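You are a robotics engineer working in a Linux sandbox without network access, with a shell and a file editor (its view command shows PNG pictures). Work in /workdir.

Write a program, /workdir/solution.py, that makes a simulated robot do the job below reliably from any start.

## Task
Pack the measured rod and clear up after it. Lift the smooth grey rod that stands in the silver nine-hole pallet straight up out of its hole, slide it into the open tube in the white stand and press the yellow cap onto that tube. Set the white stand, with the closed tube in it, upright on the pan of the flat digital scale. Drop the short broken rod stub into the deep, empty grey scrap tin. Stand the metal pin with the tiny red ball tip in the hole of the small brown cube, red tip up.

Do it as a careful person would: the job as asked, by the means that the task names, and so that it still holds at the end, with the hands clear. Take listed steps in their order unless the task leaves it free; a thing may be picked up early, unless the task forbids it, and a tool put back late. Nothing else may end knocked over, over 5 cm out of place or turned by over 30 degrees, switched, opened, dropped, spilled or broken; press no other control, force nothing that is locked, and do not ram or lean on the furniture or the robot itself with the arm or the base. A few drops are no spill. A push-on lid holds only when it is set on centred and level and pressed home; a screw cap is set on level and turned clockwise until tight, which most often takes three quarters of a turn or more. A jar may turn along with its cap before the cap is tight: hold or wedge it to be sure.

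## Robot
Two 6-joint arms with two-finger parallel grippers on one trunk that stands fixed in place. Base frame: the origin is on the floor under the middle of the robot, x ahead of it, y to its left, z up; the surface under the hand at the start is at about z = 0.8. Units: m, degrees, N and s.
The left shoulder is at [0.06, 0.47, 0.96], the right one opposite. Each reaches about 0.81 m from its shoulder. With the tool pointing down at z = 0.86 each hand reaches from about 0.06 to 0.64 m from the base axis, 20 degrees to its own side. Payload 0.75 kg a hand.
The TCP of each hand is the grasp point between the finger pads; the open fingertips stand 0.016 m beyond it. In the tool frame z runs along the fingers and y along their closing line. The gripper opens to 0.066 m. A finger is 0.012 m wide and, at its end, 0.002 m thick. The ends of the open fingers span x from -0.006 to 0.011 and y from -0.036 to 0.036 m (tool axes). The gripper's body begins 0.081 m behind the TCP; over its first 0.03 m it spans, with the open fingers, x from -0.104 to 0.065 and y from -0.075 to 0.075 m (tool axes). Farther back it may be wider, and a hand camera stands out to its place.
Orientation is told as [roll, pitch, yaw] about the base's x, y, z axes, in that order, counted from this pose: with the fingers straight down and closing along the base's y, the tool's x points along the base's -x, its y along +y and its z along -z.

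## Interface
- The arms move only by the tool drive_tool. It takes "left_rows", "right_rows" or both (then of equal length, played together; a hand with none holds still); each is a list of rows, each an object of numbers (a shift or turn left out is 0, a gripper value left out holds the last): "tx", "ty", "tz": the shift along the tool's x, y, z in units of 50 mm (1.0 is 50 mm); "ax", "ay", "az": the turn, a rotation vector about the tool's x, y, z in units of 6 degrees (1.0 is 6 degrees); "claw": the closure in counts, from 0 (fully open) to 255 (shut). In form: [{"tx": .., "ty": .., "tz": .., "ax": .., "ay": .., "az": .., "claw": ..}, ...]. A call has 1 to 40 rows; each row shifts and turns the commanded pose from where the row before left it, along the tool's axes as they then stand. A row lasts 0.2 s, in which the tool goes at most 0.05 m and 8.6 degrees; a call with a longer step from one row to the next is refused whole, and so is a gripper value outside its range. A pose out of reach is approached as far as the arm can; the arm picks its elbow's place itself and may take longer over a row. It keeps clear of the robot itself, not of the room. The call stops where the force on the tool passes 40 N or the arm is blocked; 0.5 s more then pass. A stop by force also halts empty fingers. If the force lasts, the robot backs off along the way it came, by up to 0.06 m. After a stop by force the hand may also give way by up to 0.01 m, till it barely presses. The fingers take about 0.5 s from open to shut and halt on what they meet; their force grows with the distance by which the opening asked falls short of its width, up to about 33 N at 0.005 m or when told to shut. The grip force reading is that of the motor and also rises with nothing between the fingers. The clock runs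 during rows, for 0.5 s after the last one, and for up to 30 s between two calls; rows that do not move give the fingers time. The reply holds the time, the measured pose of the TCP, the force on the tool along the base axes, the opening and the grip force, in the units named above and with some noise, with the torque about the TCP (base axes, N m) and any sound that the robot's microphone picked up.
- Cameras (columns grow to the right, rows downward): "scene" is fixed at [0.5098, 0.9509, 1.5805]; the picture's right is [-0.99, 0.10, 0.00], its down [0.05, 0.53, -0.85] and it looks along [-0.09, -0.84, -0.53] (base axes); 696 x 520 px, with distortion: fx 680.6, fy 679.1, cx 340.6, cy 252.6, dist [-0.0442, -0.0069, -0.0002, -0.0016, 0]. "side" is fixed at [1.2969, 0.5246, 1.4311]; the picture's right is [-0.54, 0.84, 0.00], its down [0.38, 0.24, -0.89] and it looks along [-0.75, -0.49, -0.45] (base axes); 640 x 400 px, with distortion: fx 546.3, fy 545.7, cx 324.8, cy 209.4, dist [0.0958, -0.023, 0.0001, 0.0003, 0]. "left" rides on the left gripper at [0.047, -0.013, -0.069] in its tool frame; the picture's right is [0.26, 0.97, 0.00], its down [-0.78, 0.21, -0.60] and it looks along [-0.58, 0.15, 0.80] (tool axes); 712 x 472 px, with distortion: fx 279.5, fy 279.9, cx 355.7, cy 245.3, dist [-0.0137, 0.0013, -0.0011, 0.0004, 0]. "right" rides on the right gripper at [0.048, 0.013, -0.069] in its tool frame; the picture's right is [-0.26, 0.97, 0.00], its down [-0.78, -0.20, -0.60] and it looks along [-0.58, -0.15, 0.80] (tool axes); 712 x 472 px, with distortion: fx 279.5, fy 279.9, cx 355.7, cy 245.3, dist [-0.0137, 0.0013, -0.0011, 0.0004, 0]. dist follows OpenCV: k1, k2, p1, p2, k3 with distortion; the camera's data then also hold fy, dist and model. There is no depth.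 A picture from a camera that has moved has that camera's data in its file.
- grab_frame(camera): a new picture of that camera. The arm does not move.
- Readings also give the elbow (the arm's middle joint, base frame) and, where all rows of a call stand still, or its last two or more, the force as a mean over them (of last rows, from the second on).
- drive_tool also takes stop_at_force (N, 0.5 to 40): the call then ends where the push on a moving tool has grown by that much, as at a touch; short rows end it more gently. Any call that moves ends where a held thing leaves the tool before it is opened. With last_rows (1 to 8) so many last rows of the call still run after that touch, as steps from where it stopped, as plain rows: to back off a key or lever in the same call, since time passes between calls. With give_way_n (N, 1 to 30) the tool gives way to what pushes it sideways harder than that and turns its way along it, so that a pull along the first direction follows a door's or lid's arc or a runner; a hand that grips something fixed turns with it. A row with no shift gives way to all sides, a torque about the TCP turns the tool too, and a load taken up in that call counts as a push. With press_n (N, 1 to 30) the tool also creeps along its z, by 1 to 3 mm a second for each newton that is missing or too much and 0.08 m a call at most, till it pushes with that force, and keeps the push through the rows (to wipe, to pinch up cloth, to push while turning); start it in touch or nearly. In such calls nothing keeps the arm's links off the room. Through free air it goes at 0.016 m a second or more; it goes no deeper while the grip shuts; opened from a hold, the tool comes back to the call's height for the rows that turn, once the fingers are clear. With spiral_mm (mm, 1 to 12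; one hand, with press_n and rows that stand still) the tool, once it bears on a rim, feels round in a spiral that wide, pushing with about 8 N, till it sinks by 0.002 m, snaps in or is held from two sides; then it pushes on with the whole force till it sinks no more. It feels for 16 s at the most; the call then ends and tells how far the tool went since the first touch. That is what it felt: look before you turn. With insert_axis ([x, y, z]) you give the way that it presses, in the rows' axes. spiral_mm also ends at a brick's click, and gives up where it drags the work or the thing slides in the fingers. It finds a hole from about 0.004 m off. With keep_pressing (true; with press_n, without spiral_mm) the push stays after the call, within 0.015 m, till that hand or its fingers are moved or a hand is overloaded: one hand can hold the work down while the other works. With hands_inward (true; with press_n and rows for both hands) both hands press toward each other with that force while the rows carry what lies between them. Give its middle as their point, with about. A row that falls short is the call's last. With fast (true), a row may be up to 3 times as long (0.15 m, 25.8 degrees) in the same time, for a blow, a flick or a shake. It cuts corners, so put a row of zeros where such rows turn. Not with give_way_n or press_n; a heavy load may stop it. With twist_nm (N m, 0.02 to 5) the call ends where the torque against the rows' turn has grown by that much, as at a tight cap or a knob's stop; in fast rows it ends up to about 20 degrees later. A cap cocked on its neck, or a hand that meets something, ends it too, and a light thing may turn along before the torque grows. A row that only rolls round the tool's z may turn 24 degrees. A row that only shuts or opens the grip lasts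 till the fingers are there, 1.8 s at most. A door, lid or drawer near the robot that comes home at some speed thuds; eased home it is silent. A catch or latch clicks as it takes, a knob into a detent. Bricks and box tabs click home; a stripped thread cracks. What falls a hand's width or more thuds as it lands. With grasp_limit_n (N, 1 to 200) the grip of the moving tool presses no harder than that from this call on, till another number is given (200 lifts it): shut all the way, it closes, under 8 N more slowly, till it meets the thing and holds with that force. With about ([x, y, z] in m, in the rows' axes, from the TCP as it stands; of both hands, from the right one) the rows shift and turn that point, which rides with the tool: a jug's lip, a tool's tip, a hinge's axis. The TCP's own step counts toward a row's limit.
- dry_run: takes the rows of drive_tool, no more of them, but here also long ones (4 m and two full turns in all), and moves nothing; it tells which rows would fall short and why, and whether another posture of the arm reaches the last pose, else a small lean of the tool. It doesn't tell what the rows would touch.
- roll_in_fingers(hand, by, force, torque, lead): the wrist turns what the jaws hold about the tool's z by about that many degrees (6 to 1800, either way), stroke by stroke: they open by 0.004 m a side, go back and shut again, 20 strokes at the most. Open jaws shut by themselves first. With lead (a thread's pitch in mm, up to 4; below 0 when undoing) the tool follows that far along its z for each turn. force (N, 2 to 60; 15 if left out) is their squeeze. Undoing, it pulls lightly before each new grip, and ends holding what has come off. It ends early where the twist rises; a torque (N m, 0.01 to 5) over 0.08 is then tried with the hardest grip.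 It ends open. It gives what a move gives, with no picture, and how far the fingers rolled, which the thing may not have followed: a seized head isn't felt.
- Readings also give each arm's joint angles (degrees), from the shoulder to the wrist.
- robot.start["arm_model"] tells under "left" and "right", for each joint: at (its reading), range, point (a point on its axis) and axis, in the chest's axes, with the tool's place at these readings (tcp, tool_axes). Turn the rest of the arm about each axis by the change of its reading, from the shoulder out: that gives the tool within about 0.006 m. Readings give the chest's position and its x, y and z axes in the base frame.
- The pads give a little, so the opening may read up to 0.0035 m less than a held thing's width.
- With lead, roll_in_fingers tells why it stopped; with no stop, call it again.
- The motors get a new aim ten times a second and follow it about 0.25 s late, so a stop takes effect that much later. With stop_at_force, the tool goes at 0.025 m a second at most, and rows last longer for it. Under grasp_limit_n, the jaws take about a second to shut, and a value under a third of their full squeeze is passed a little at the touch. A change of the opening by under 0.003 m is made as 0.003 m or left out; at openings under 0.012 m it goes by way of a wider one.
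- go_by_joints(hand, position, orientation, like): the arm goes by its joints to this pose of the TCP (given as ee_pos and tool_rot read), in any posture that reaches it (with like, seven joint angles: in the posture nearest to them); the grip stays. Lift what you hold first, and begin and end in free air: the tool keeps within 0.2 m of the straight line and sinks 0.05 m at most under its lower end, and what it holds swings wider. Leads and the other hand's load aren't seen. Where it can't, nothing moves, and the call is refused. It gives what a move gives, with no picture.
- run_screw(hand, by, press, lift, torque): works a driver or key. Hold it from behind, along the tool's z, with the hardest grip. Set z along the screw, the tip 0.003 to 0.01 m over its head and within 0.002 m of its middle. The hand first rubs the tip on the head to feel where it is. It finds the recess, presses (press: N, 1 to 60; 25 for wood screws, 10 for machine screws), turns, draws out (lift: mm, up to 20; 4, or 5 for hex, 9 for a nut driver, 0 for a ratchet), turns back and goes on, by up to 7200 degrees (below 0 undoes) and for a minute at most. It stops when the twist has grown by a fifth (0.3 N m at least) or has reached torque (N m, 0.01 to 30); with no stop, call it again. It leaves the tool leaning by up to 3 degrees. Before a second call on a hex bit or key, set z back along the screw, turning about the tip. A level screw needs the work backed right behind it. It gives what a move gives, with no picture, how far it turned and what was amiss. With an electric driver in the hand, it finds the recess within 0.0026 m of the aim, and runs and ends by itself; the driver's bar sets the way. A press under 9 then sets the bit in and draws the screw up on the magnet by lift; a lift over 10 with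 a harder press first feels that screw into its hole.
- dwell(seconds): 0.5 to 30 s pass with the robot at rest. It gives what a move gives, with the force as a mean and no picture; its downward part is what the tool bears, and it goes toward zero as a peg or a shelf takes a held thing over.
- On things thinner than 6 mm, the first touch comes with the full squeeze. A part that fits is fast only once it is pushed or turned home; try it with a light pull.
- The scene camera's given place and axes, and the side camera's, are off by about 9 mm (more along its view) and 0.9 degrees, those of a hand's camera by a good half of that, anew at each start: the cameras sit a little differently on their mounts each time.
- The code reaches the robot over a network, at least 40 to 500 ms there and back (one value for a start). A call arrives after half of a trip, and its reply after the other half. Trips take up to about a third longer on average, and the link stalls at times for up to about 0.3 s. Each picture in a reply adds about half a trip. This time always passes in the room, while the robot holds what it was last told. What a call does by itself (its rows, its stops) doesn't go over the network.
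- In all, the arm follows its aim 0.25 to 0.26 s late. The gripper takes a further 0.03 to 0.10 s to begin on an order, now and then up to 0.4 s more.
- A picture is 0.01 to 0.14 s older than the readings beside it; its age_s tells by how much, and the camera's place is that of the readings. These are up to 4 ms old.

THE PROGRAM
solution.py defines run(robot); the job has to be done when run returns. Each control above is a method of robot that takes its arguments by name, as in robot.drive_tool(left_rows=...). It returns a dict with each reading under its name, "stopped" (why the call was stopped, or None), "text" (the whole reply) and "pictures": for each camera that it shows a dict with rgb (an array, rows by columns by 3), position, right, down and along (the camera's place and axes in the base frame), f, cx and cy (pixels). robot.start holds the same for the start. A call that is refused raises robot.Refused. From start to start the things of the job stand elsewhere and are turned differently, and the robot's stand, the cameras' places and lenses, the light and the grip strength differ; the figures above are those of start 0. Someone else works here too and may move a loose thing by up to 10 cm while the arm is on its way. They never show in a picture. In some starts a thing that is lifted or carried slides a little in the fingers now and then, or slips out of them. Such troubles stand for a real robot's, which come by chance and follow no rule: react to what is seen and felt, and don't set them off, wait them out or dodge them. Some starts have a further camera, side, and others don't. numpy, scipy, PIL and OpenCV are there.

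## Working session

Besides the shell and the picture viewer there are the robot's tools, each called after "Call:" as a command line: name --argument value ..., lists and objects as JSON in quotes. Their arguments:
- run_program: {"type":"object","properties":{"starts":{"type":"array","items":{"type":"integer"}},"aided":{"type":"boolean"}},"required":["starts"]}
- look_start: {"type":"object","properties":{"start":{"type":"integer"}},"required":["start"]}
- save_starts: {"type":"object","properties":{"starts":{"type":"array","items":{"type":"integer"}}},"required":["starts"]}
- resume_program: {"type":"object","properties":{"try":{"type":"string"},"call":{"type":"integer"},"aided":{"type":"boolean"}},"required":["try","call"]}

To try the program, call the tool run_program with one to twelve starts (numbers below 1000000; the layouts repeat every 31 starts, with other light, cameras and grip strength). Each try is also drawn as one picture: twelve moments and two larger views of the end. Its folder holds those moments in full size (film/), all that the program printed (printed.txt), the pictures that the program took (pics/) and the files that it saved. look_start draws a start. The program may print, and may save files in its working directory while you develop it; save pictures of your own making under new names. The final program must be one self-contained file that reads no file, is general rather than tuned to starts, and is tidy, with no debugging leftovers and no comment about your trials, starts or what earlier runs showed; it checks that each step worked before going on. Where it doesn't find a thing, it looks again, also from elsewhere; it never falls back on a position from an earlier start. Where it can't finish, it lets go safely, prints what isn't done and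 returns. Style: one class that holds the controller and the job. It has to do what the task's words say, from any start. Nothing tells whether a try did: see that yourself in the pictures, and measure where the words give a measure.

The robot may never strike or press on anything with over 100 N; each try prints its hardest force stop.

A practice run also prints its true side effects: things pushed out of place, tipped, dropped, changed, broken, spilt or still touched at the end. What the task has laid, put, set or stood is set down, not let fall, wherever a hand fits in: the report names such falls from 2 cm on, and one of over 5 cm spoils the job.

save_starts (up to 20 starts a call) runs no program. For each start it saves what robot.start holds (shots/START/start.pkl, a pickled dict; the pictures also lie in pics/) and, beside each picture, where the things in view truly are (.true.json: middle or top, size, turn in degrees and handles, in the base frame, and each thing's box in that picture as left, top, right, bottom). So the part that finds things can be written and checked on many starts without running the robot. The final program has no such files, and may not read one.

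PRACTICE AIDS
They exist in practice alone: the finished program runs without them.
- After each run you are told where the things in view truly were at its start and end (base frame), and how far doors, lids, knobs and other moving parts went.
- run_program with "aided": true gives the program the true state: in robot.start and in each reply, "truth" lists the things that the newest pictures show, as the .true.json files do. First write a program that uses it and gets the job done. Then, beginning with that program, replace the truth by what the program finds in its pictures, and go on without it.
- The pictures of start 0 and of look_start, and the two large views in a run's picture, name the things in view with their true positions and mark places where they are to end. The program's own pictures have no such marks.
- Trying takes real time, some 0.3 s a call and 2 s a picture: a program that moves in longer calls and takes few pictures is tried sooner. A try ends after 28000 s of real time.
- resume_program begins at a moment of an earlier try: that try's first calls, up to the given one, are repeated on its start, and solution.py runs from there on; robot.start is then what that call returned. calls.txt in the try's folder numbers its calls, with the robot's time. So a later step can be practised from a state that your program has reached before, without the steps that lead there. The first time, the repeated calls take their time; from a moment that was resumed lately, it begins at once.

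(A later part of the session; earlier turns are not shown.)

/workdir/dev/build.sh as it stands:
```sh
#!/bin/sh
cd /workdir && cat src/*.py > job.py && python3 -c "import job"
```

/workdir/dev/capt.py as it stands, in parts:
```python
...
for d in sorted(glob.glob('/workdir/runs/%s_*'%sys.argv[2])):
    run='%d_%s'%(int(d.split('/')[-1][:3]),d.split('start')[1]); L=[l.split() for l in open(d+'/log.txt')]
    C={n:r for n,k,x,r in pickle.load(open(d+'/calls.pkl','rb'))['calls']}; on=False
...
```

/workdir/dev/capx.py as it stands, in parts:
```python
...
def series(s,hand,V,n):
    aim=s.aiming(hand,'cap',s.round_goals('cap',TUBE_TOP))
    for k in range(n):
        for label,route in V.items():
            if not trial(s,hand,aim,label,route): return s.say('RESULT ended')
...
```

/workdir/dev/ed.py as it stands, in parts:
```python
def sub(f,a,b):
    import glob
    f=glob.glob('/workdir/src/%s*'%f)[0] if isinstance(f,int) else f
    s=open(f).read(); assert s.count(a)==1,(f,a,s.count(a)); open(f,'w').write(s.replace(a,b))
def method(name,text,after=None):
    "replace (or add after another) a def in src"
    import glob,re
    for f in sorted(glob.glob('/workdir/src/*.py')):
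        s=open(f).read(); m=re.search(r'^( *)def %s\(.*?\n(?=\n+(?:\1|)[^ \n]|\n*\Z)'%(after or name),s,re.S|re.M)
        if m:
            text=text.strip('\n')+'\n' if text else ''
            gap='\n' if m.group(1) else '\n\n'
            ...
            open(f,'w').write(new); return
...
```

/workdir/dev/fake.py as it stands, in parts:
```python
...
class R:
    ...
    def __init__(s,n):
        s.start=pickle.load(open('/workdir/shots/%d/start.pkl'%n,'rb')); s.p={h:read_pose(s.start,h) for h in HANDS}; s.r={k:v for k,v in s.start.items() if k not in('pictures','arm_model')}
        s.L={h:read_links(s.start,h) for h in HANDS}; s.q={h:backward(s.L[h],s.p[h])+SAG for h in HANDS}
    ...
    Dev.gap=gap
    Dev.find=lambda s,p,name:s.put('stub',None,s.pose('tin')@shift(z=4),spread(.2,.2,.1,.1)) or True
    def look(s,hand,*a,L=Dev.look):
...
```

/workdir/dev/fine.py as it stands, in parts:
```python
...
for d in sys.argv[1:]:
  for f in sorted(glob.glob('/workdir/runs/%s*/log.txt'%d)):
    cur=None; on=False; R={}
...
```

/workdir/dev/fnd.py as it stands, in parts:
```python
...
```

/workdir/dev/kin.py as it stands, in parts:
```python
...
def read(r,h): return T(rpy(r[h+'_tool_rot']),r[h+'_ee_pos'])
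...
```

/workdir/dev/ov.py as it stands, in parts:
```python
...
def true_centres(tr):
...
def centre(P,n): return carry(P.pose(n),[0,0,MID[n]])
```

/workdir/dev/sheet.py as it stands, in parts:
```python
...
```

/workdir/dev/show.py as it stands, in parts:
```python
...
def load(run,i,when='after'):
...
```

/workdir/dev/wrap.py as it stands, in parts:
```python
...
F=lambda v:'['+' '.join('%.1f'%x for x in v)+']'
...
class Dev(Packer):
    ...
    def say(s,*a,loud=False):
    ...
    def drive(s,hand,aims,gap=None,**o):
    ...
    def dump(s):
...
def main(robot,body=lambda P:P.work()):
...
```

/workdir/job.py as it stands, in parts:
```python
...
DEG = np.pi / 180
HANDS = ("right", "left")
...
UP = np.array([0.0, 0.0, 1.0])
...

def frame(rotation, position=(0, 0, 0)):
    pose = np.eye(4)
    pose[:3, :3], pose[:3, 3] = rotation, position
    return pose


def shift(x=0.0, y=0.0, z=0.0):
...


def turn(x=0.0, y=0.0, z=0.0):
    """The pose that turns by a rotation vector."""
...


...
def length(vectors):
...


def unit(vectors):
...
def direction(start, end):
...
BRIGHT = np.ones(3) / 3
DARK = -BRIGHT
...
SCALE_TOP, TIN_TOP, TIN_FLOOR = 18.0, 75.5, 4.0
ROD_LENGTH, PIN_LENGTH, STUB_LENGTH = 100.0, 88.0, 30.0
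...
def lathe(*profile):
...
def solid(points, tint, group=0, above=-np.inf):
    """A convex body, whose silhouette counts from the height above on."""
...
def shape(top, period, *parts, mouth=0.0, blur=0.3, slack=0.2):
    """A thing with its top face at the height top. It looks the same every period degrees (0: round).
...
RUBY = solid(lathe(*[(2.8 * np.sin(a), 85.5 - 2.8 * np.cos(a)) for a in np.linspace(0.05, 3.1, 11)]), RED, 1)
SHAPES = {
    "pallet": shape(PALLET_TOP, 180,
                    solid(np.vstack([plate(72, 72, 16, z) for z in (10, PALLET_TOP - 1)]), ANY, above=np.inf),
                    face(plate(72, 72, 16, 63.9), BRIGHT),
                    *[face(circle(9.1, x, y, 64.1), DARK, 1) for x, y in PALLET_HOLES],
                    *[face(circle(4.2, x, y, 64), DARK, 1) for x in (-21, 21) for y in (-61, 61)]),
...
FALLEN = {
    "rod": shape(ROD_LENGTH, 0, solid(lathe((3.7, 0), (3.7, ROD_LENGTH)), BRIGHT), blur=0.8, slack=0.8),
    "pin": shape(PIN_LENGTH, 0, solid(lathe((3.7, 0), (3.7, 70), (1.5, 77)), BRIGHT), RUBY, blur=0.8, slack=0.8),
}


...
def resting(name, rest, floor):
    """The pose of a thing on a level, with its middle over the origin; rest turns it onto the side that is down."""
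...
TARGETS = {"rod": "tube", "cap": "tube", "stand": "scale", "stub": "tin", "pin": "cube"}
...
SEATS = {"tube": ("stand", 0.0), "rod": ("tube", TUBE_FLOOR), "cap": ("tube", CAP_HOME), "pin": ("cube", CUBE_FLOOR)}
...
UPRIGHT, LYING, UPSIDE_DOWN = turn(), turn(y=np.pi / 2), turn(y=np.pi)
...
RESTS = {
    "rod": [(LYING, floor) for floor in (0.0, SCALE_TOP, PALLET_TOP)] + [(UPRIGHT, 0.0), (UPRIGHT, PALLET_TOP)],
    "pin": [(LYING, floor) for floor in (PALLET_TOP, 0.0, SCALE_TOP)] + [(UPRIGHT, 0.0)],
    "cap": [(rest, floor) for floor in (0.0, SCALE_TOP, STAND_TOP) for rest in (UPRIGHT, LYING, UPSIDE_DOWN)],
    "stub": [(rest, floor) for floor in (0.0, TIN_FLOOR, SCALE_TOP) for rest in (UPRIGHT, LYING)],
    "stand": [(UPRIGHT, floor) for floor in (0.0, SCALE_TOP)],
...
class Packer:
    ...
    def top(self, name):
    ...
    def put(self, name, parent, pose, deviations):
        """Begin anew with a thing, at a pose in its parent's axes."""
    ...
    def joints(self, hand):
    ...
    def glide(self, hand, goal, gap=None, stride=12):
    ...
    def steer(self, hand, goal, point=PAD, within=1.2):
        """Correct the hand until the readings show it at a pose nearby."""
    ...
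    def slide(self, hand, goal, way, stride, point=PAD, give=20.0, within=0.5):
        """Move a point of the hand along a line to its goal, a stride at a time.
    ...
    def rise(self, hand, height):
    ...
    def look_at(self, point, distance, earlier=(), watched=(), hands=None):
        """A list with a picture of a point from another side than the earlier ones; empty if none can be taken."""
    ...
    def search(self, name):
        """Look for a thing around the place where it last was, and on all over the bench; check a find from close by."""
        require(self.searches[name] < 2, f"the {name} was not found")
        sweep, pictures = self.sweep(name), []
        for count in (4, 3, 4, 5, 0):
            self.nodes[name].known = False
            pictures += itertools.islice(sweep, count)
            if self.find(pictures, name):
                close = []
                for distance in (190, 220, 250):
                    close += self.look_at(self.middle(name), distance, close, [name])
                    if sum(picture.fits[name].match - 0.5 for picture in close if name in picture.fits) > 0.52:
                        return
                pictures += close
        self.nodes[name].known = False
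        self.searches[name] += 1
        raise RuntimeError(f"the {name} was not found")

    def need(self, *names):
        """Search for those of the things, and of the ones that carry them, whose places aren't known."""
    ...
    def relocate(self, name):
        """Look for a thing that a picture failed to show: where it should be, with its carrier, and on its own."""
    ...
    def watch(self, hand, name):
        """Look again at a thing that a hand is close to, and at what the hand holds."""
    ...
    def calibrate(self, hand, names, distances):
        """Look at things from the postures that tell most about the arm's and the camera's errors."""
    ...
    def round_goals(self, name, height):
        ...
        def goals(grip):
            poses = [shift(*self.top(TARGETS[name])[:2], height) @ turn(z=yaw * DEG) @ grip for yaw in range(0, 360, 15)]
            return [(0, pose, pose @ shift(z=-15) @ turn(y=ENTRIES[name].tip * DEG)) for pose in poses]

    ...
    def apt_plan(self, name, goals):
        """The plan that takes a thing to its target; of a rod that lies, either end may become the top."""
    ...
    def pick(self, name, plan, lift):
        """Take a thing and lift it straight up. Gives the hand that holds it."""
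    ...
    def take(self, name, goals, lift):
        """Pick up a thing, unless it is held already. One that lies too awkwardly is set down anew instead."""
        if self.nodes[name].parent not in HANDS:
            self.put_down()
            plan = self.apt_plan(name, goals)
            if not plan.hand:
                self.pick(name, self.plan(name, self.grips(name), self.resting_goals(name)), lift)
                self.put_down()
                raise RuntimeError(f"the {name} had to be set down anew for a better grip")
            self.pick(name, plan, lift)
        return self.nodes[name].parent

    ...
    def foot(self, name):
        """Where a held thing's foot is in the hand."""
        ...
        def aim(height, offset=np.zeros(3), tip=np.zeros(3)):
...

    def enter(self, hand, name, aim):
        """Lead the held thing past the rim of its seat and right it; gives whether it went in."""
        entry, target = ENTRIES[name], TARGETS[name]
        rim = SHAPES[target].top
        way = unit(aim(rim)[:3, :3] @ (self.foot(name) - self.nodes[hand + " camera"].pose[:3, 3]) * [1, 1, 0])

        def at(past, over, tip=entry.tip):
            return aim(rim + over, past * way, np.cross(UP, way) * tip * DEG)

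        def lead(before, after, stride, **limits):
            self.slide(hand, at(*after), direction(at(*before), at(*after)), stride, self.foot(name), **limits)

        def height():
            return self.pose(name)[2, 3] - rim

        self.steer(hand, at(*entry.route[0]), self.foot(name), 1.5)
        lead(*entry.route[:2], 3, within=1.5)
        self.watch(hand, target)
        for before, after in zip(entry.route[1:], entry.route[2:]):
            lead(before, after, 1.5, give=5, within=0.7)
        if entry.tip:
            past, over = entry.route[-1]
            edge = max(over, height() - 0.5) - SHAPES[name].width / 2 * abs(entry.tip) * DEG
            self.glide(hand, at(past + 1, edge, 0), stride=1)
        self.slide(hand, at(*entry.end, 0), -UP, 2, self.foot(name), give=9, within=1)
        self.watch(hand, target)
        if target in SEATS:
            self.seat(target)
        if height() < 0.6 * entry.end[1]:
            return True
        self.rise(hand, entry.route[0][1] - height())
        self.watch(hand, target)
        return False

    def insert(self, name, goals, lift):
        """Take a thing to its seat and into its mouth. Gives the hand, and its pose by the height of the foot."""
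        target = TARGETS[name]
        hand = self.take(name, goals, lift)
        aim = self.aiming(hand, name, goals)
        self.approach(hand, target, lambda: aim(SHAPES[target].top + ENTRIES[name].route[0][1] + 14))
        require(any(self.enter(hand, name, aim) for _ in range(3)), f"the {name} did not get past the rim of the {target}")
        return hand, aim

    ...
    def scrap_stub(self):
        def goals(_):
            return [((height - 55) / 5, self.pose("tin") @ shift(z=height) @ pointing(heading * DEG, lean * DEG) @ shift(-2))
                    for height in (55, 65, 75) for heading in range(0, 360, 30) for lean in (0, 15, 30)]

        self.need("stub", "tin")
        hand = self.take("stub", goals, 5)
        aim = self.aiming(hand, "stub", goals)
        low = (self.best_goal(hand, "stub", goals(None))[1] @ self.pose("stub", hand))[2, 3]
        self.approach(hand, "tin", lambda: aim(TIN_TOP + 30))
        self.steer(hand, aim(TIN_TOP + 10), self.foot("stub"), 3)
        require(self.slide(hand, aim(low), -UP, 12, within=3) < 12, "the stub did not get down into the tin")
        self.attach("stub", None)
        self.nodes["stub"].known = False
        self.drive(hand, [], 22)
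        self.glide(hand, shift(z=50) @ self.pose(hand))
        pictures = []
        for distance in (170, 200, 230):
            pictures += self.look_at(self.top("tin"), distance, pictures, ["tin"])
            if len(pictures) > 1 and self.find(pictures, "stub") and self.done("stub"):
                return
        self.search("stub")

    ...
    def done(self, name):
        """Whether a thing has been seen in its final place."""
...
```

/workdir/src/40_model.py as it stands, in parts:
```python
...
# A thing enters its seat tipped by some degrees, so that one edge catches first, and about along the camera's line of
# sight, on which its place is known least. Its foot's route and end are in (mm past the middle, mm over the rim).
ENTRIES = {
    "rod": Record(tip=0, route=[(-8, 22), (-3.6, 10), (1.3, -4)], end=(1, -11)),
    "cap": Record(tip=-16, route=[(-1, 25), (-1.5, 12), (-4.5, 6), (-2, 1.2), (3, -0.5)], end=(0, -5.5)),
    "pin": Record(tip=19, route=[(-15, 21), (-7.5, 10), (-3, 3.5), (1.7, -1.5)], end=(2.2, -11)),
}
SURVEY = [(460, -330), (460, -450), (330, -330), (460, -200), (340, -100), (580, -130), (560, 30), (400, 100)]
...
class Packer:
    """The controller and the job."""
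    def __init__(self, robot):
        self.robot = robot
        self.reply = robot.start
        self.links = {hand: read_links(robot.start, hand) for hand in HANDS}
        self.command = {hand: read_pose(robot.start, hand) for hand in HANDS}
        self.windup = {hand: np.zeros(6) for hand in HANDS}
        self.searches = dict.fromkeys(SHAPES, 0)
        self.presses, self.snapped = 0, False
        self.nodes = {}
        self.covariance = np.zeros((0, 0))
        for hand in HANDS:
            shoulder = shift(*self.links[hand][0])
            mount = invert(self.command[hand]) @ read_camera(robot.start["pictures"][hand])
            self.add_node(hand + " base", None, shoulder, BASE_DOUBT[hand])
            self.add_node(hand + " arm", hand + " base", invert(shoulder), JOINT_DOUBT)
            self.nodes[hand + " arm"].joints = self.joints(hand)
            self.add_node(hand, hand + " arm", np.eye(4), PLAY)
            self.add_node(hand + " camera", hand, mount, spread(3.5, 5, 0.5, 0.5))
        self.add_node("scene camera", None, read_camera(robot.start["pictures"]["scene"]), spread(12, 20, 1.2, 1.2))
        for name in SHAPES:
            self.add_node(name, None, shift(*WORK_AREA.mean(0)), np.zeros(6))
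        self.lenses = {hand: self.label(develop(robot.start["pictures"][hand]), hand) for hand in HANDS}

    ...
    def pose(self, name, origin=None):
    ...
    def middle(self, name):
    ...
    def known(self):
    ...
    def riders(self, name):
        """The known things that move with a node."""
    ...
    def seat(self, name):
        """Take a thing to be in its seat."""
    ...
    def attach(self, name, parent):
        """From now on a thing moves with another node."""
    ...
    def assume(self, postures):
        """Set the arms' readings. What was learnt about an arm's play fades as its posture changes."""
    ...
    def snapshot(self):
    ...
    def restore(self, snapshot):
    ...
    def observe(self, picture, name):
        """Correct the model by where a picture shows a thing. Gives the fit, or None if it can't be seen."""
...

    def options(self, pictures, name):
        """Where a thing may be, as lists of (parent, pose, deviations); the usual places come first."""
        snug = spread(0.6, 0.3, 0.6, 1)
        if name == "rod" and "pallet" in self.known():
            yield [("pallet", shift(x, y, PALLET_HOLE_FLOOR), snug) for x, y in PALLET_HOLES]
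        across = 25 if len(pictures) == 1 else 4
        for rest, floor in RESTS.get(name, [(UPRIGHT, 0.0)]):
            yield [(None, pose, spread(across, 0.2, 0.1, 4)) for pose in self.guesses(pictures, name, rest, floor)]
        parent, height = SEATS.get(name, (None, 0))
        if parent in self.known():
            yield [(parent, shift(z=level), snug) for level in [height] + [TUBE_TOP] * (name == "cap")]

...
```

View /workdir/dev/m0.png

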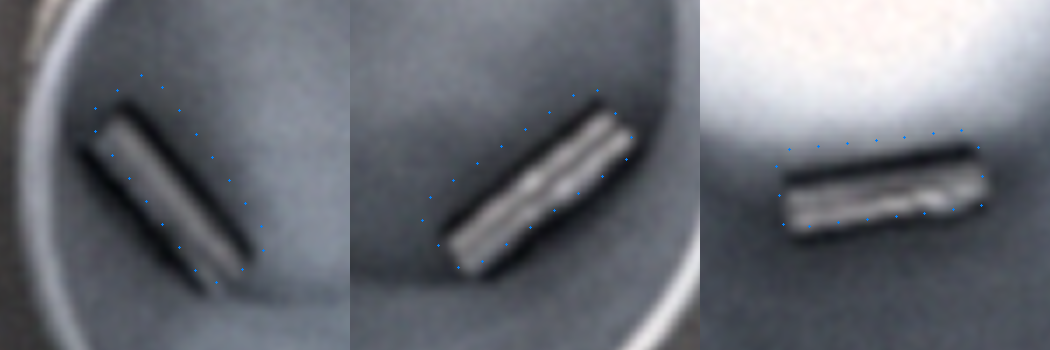

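```bash
cd /workdir/dev; cp -r ../src /tmp/src_020; cat > /tmp/e4.py <<'EOF'
import sys; sys.path.insert(0,'/workdir/dev')
from ed import *
sub(20,'''BRIGHT), RUBY, blur=0.8, slack=0.8),
''','''BRIGHT), RUBY, blur=0.8, slack=0.8),
    "stub": shape(STUB_LENGTH, 0, solid(lathe((3.7, 0.5), (3.7, STUB_LENGTH - 0.5)), BRIGHT), blur=0.8, slack=0.8),
''')
sub(40,'''# sight, on which its place is known least. Its foot's route and end are in (mm past the middle, mm over the rim).
ENTRIES = {
    "rod": Record(tip=0, route=[(-8, 22), (-3.6, 10), (1.3, -4)], end=(1, -11)),
    "cap": Record(tip=-16, route=[(-1, 25), (-1.5, 12), (-4.5, 6), (-2, 1.2), (3, -0.5)], end=(0, -5.5)),
    "pin": Record(tip=19, route=[(-15, 21), (-7.5, 10), (-3, 3.5), (1.7, -1.5)], end=(2.2, -11)),
}''','''# sight, on which its place is known least. Its foot's route is in (mm past the middle, mm over the rim, tip).
ROUTES = {
    "rod": [(-8, 22, 0), (-3.6, 10, 0), (1.3, -4, 0), (1, -11, 0)],
    "cap": [(-1, 25, -12), (-1.5, 12, -12), (-4, 5, -12), (-2.5, 0.8, -12), (1.5, -0.5, -12), (3.5, -2.8, -12),
            (4, -4.3, 0), (5, -5.5, 0)],
    "pin": [(-15, 21, 19), (-7.5, 10, 19), (-3, 3.5, 19), (1.7, -1.5, 19), (2.7, -3.2, 0), (2.2, -11, 0)],
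}''')
sub(40,'''        self.presses, self.snapped = 0, False
''','''        self.presses, self.snapped = 0, False
        self.album, self.homes = [], {}
''')
method('find','''
    def evidence(self, pictures, name):
        """How well pictures bear out a thing's place; below zero, they speak against it."""
        return sum(fit.shown * (fit.match - 0.5) for picture in pictures if (fit := self.observe(picture, name)))

    def is_scenery(self, name):
        """Whether the survey already showed what is now taken for a thing, when the thing itself was elsewhere."""
        return length(self.middle(name) - self.homes[name]) > 20 and self.evidence(self.album, name) > 0

    def find(self, pictures, name, rests=None):
        """Search pictures for a thing, and adopt the place that they bear out best."""
        self.nodes[name].known = False
        before = best = self.snapshot()
        most = 0.0
        for options in self.options(pictures, name, rests or RESTS.get(name, [(UPRIGHT, 0.0)])):
            for option in options:
                self.put(name, *option)
                evidence, found = self.evidence(pictures, name) - 0.3, self.snapshot()
                if evidence > most and not (name in self.homes and self.is_scenery(name)):
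                    most, best = evidence, found
                self.restore(before)
            if most > 0.2 * len(pictures) * (name in self.homes):
                break
        self.restore(best)
        self.assume({hand: self.joints(hand) for hand in HANDS})
        return most > 0
''')
sub(40,'def options(self, pictures, name):','def options(self, pictures, name, rests):')
sub(40,'for rest, floor in RESTS.get(name, [(UPRIGHT, 0.0)]):','for rest, floor in rests:')
sub(60,'turn(y=ENTRIES[name].tip * DEG)','turn(y=ROUTES[name][0][2] * DEG)')
sub(60,'ENTRIES[name].route[0][1] + 14','ROUTES[name][0][1] + 14')
method('enter','''
    def enter(self, hand, name, aim):
        """Lead the held thing past the rim of its seat and right it; gives whether it went in."""
        route, target = ROUTES[name], TARGETS[name]
        rim = SHAPES[target].top
        way = unit(aim(rim)[:3, :3] @ (self.foot(name) - self.nodes[hand + " camera"].pose[:3, 3]) * [1, 1, 0])

        def at(past, over, tip):
            return aim(rim + over, past * way, np.cross(UP, way) * tip * DEG)

        def height():
            return self.pose(name)[2, 3] - rim

        self.steer(hand, at(*route[0]), self.foot(name), 1.5)
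        self.slide(hand, at(*route[1]), direction(at(*route[0]), at(*route[1])), 3, self.foot(name), within=1.5)
        self.watch(hand, target)
        for before, after in zip(route[1:], route[2:]):
            if after[2] == before[2]:
                self.slide(hand, at(*after), direction(at(*before), at(*after)), 1.5, self.foot(name), 5, 0.7)
            else:
                self.glide(hand, at(*after), stride=1)
        self.watch(hand, target)
        if target in SEATS:
            self.seat(target)
        if height() < 0.6 * route[-1][1] or name == "cap" and self.snapped:
            return True
        self.rise(hand, route[0][1] - height())
        self.watch(hand, target)
        return False
''')
EOF
python3 /tmp/e4.py; ./build.sh; cat > sv.py <<'EOF'
"offline survey finds: sv.py runglob ; prints evidence per thing"
from show import *
import time
for d in sorted(glob.glob('/workdir/runs/%s*'%sys.argv[1])):
    run='%d_%s'%(int(d.split('/')[-1][:3]),d.split('start')[1])
    pics=[load(run,i)[1] for i in range(1,12)]; P=load(run,11)[0]; tr={}
    for p in pics: tr.update(true_centres(p.d['truth']))
    E=P.evidence; log={}; O=P.observe; row=[]
    def obs(p,n):
        f=O(p,n); row.append('%.2f'%f.match if f else '-'); return f
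    def ev(p,n):
        row.clear(); e=E(p,n); log.setdefault(n,[]).append((e,' '.join(row))); return e
    P.evidence=ev; P.observe=obs; out=[]
    for n in SHAPES:
        if n not in P.known():
            ok=P.find(pics,n); L=sorted(log[n])[::-1]
            out.append('%s %.1f/%.1f%s'%(n,L[0][0],L[1][0] if len(L)>1 else 0,'' if ok and n in tr and length(centre(P,n)-tr[n])<22 else '!!'))
    print(run,*out,sep=' | '); print('    ',*[n+' '+max(log[n][:9 if n=='rod' else 4])[1] for n in('rod','pin')])
EOF
./py sv.py 020 & ./py sv.py 019 > /tmp/o19; wait; cat /tmp/o19
```

```text
20_10 | scale 2.7/-0.9 | stand 2.0/-0.6 | cube 2.0/-0.0 | tin 1.7/-1.0 | cap 2.0/-0.3 | tube 1.6/0.0 | rod 1.3/-1.5 | pin 1.9/-1.5 | stub 2.5/0.0
     rod 0.85 0.60 0.82 0.66 - 0.96 0.90 - 0.84 - - pin 0.85 0.80 0.82 0.70 0.81 0.78 0.76 - - - -
20_14 | scale 2.9/-0.3 | stand 2.0/-0.4 | cube 1.6/0.1 | tin 1.7/-0.5 | cap 2.3/-1.0 | tube 1.5/0.0 | rod 1.2/-1.8 | pin 1.8/-1.4 | stub 2.9/-0.2
     rod 0.90 0.67 0.67 0.65 - 0.80 0.84 - 0.77 - - pin 0.82 0.86 0.82 0.74 0.68 0.53 0.85 - - - -
20_18 | scale 2.9/-0.3 | stand 2.1/-0.8 | cube 1.9/-1.0 | tin 2.0/-0.7 | cap 2.1/-0.8 | tube 1.9/0.0 | rod 1.2/-1.7 | pin 1.9/-0.6 | stub 2.1/-0.2
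     rod 0.85 0.80 0.77 - 0.73 0.90 0.80 - 0.90 - - pin 0.72 0.82 0.85 0.82 0.74 0.97 0.76 - - - -
20_19 | scale 2.5/-0.8 | stand 1.9/-0.4 | cube 1.1/-0.2 | tin 1.4/-0.9 | cap 1.5/-0.7 | tube 1.9/0.0 | rod 1.4/-1.1 | pin 2.2/-0.2 | stub 1.7/1.7
     rod 0.85 0.66 0.68 0.90 0.73 0.90 0.81 - - - - pin 0.80 0.88 0.81 0.83 0.90 0.79 0.84 - - - -
20_20 | scale 2.5/-0.6 | stand 1.7/-0.4 | cube 1.9/0.1 | tin 1.6/-0.9 | cap 2.0/-0.5 | tube 1.6/0.0 | rod 0.9/-1.3 | pin 1.9/-1.8 | stub 1.9/1.9
     rod 0.90 0.64 - 0.77 - - - - 0.93 - - pin 0.85 0.80 0.82 0.76 0.81 0.85 0.80 - - - -
20_8 | scale 3.0/-0.6 | stand 1.9/-0.5 | cube 1.5/-0.1 | tin 2.1/-0.5 | cap 2.3/-0.5 | tube 1.6/0.0 | rod 1.6/-1.6 | pin 2.2/-0.4 | stub 2.7/-0.4
     rod 0.84 0.72 0.77 0.67 - 0.93 0.87 - 0.85 - - pin 0.82 0.77 0.89 0.88 0.87 0.90 0.83 - - - -
19_10 | scale 2.7/-0.8 | stand 2.0/-0.5 | cube 1.9/0.1 | tin 1.8/-1.1 | cap 2.0/-0.3 | tube 1.7/0.0 | rod 1.3/-1.7 | pin 1.9/-1.7 | stub 2.5/0.0
     rod 0.87 0.61 0.73 0.66 - 0.96 0.92 - 0.90 - - pin 0.88 0.76 0.78 0.70 0.75 0.78 0.83 - - - -
19_12 | scale 3.2/-1.0 | stand 1.8/-0.7 | cube 2.0/-0.1 | tin 2.2/-0.3 | cap 2.3/-0.6 | tube 1.8/0.0 | rod 1.1/-1.7 | pin 2.2/-0.4 | stub 3.1/3.1
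     rod 0.84 0.61 0.71 0.64 - 0.88 0.71 - 0.81 - - pin 0.85 0.86 0.88 0.82 0.79 0.82 0.66 - - - -
19_14 | scale 2.9/-0.7 | stand 1.9/-0.4 | cube 1.6/0.0 | tin 1.8/-0.5 | cap 2.4/-1.0 | tube 1.4/0.0 | rod 1.3/-1.7 | pin 1.8/-0.7 | stub 3.2/-0.5
     rod 0.90 0.62 0.63 0.72 - 0.83 0.92 - 0.84 - - pin 0.82 0.75 0.81 0.78 0.72 0.66 0.81 - - - -
19_16 | scale 3.2/-0.9 | stand 2.2/-0.3 | cube 1.3/-0.2 | tin 2.1/-1.2 | cap 2.6/-0.4 | tube 1.9/0.0 | rod 1.3/-1.7 | pin 2.0/-0.8 | stub 2.9/2.9
     rod 0.85 0.74 0.74 0.79 - 0.88 0.87 - - - - pin 0.81 0.83 0.81 0.74 0.77 0.74 0.76 - - - -
19_17 | scale 2.7/-0.5 | stand 2.4/-0.6 | cube 1.3/0.0 | tin 1.7/-1.0 | cap 2.2/-0.7 | tube 1.3/0.0 | rod 1.3/-1.2 | pin 2.1/-1.3 | stub 2.6/2.6
     rod 0.82 0.66 0.78 0.69 0.75 0.84 0.88 - - - - pin 0.79 0.84 0.89 0.76 0.77 0.83 0.84 - - - -
19_24 | scale 2.7/-0.7 | stand 2.5/-0.5 | cube 2.2/-0.6 | tin 1.7/-0.5 | cap 2.3/-0.5 | tube 3.0/0.0 | rod 1.6/-1.3 | pin 2.2/2.1 | stub 2.1/-0.0
     rod - 0.92 0.85 0.69 - - 0.87 0.91 0.93 - - pin 0.86 0.77 0.75 0.80 0.86 0.75 0.76 0.68 - - -
19_7 | scale 2.7/-0.2 | stand 2.5/-1.0 | cube 2.7/-0.9 | tin 1.8/-0.4 | cap 2.9/-0.4 | tube 2.7/0.0 | rod 1.2/-1.6 | pin 2.1/-0.9 | stub 3.3/0.1
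     rod - 0.85 0.80 0.86 - - 0.77 - 0.82 - - pin 0.83 0.71 0.85 0.83 0.73 - 0.70 0.62 0.83 - -
19_8 | scale 3.0/-0.6 | stand 1.9/-0.4 | cube 1.5/-0.2 | tin 2.1/-0.3 | cap 2.2/-0.8 | tube 1.6/0.0 | rod 1.6/-1.5 | pin 2.1/-0.6 | stub 2.8/-0.4
     rod 0.84 0.68 0.79 0.76 - 0.93 0.87 - 0.78 - - pin 0.80 0.87 0.89 0.81 0.86 0.82 0.77 - - - -
```

```bash
cd /workdir/dev; cat > /tmp/e5.py <<'EOF'
import sys; sys.path.insert(0,'/workdir/dev')
from ed import *
sub(50,'''                self.find(pictures, name)
        self.calibrate("right", ["pallet", "stand", "cube"], (190, 190, 170))
        self.need("scale")
        self.look_at(self.top("scale"), 330, hands=["left"])
        self.calibrate("left", ["scale", "tin"], (280, 240, 200))
''','''                self.find(pictures, name)
        pictures += self.calibrate("right", ["pallet", "stand", "cube"], (190, 190, 170))
        self.need("scale")
        pictures += self.look_at(self.top("scale"), 330, hands=["left"])
        self.album = pictures + self.calibrate("left", ["scale", "tin"], (280, 240, 200))
        self.homes = {name: self.middle(name) for name in self.known()}
''')
sub(60,'''            if not plan.hand:
                self.pick(name, self.plan(''','''            if not plan.hand:
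                self.relocate(name)
                plan = self.apt_plan(name, goals)
            if not plan.hand:
                self.pick(name, self.plan(''')
sub(60,'''        self.attach("stub", None)
        self.nodes["stub"].known = False
''','''        self.put("stub", None, self.pose("tin") @ resting("stub", LYING, TIN_FLOOR), np.zeros(6))
        self.nodes["stub"].known = False
''')
sub(60,'''        for distance in (170, 200, 230):
            pictures += self.look_at(self.top("tin"), distance, pictures, ["tin"])
            if len(pictures) > 1 and self.find(pictures, "stub") and self.done("stub"):
''','''        for distance in (170, 200, 230, 180, 210):
            pictures += self.look_at(self.top("tin"), distance, pictures[-1:], ["tin", "stub"])
            if len(pictures) > 1 and self.find(pictures, "stub", [(LYING, TIN_FLOOR), (UPRIGHT, TIN_FLOOR)]):
''')
EOF
python3 /tmp/e5.py; ./build.sh; sed -i "s/^QUIET='/QUIET='evidence /" wrap.py; cat >> wrap.py <<'EOF'
def dropping(names,seed=0):
    "let go of each of the things once, early in its first travel"
    names=list(names); rng=np.random.default_rng(seed)
    def follow(s,hand,path,gap=None,afresh=False):
        held=s.riders(hand)[:1]
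        if afresh and held and held[0] in names:
            names.remove(held[0]); k=1+int(rng.uniform(.05,.6)*len(path)); Packer.follow(s,hand,path[:k],gap,afresh)
            s.say('DROP',held[0],F(centre(s,held[0]))); s.drive(hand,[],SHAPES[held[0]].width+3.5); s.drive(hand,[shift(z=25*(held[0]=='stand'))@s.command[hand]]); s.drive(hand,[],0); path=path[k:] or path[-1:]
        return Packer.follow(s,hand,path,gap,afresh)
    Dev.follow=follow
def start_number(): return int(os.getcwd().split('start')[-1].split('/')[0])
EOF
cat > t.py <<'EOF'
from fnd import *
import re
for d in sorted(glob.glob('/workdir/runs/019*')+glob.glob('/workdir/runs/020*')):
    run='%d_%s'%(int(d.split('/')[-1][:3]),d.split('start')[1]); L=open(d+'/log.txt').read().split('> scrap_stub')[1].split('> find stub')[0]
    n=int(re.findall(r'PIC (\d+)',L)[-1]); pics=[load(run,i)[1] for i in (n-1,n)]; out=[]
    for look in (FALLEN['stub'],SHAPES['stub'],shape(30,0,solid(lathe((5.85,0),(5.85,30)),DARK),blur=.8,slack=.6)):
        old=FALLEN['stub']; FALLEN['stub']=look; P=load(run,n)[0]; E=P.evidence; log=[]
        P.evidence=lambda p,n:log.append(E(p,n)) or log[-1]
        P.find(pics,'stub',[(LYING,TIN_FLOOR),(UPRIGHT,TIN_FLOOR)]); FALLEN['stub']=old; out.append(np.sort(log)[::-1][:3].round(2))
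    print(run,*out,true_centres(pics[0].d['truth']).get('stub'))
EOF
./py t.py; ./py fnd.py stub "20_14:range(66,70)"; ls ../runs/020_start14 | head -20; grep -c . ../runs/020_start14/printed.txt
```

```text
19_10 [ 0.19  0.14 -0.11] [ 0.65  0.63 -0.22] [ 0.73  0.71 -0.14] [402.  99.  10.]
19_12 [ 0.08  0.05 -0.03] [ 0.52  0.21 -0.16] [0.53 0.52 0.09] [417.  94.  10.]
19_14 [-0.05 -0.07 -0.1 ] [-0.03 -0.05 -0.06] [-0.02 -0.05 -0.1 ] [388.  15. 213.]
19_16 [ 0.28  0.04 -0.01] [ 0.75  0.74 -0.24] [ 0.84  0.83 -0.24] [397.  80.  10.]
19_17 [-0.1  -0.11 -0.11] [-0.08 -0.14 -0.15] [-0.06 -0.08 -0.14] [346. 103.  19.]
19_24 [ 0.86  0.86 -0.03] [ 0.86  0.86 -0.13] [ 0.86  0.86 -0.08] [382. 127.  19.]
19_7 [ 0.05 -0.14 -0.14] [ 0.76  0.71 -0.15] [ 0.8   0.75 -0.19] [437. 208.  10.]
19_8 [ 0.39 -0.1  -0.16] [ 0.3   0.03 -0.34] [ 0.39 -0.03 -0.31] [481. 134.  10.]
20_10 [0.2  0.13 0.13] [0.91 0.91 0.87] [0.91 0.91 0.91] [403.  99.  10.]
20_14 [ 0.05 -0.06 -0.07] [ 0.15  0.05 -0.06] [ 0.08  0.05 -0.06] [370.  98.  10.]
20_18 [ 0.24 -0.05 -0.15] [ 0.63  0.57 -0.18] [ 0.63  0.63 -0.25] [393. 112.  10.]
20_19 [-0.09 -0.1  -0.11] [0.39 0.07 0.02] [ 0.51  0.06 -0.15] [353.  32.  10.]
20_20 [ 0.01  0.   -0.06] [ 0.48 -0.02 -0.27] [ 0.48 -0.19 -0.26] [400. 100.  10.]
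20_8 [ 0.3   0.24 -0.24] [ 0.16  0.   -0.1 ] [ 0.45 -0.25 -0.38] [482. 134.  10.]
20_14:range(66,70) True [381. 334.   6.] tilt 90 true [370.  98.  10.] 0.8s
   ev 0.59 [381. 334.   6.] t90 0.53/0.7 0.75/1.0 0.81/1.0 0.50/1.0
   ev 0.56 [363. 329.   6.] t90 - 0.81/1.0 0.81/1.0 0.44/1.0
   ev -0.18 [626. 274.  15.] t0 - - - 0.32/1.0
calls.pkl
calls.txt
film
film.png
job_used.py
log.txt
pics
printed.txt
s
solution.py
start.pkl
1
```

```bash
cd /workdir/dev; cat > /tmp/e6.py <<'EOF'
import sys; sys.path.insert(0,'/workdir/dev')
from ed import *
sub(20,'solid(lathe((3.7, 0.5), (3.7, STUB_LENGTH - 0.5)), BRIGHT), blur=0.8, slack=0.8)','solid(lathe((5.85, 0), (5.85, STUB_LENGTH)), DARK), blur=0.8, slack=0.6)')
sub('/workdir/dev/wrap.py',"def start_number(): return int(os.getcwd().split('start')[-1].split('/')[0])",'''def start_number(robot):
    K=pickle.load(open('/workdir/dev/keys.pkl','rb')); return int(np.argmin(length(K-robot.start['pictures']['scene']['position'])))''')
import pickle,numpy as np
K=np.array([pickle.load(open('/workdir/shots/%d/start.pkl'%n,'rb'))['pictures']['scene']['position'] for n in range(40)]); pickle.dump(K,open('/workdir/dev/keys.pkl','wb')); print(len(np.unique(K,axis=0)))
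EOF
python3 /tmp/e6.py; ./build.sh; cat >> capx.py <<'EOF'
V=dict(C=[(-3.5,5,-9),(-2.3,1,-9),(1.5,-.2,-9),(3.5,-2.3,-9),(4,-4,0)],
       E=[(-4,5,-12),(-2.5,.8,-12),(1.5,-.5,-12),(3.5,-2.8,-12),(4,-4.2,0)],
       G=[(-4.5,6,-16),(-2.5,1,-16),(1.5,-.8,-16),(2.5,-1.5,-9),(4,-3.3,-9),(4.5,-4.2,0)])
def with_series(n):
    E=Dev.enter; todo=[1]
    def enter(s,hand,name,aim):
        if name=='cap' and todo:
            todo.pop(); series(s,hand,V,n)
            if s.snapped: return True
        ok=E(s,hand,name,aim); s.say('TRIAL',name,ok); return ok
    Dev.enter=enter
EOF
cat > ../solution.py <<'EOF'
import sys; sys.path.insert(0,'/workdir/dev')
from capx import *
def run(robot):
    n=start_number(robot)
    with_series(2*(n<27)); dropping(['stub','pin'] if n<27 else ['rod','cap'] if n<31 else ['cap','stand'],n)
    main(robot)
EOF
./fk 7 | tail -12
```

```text
40
^^^^^^^^^^^
TypeError: <lambda>() takes 3 positional arguments but 4 were given

7: plan rod r 5.2 h84 g34 rel40 roll0 1s [ 34 23 86 -33 41 54] [ 33 39 56 11 46 -17] plan cap r 7.5 h18 g48 rel35 roll0 1s [ 55 45 72 -40 57 91] [36 45 56 -5 45 8] plan stand r 21.4 h g60 rel50 roll0 0s [ 46 48 71 -62 39 89] release stand [41 47 55 6 29 -7] plan stub l 9.3 h18 g30 rel50 roll0 2s [-55 55 61 49 26 -63] t 0.0 cpu 7 
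```

```bash
cd /workdir/dev; sed -i 's/Dev.find=lambda s,p,name:/Dev.find=lambda s,p,name,r=0:/' fake.py; ./fk 7 | tail -2 | cut -c250-
```

```text
6 29 -7] plan stub l 9.3 h18 g30 rel50 roll0 2s [-55 55 61 49 26 -63] plan pin r 12.7 h44 g26 rel65 roll0 0s [ 37 48 51 -20 96 -52] [ 64 47 75 -59 92 126] t 0.0 cpu 9 
```

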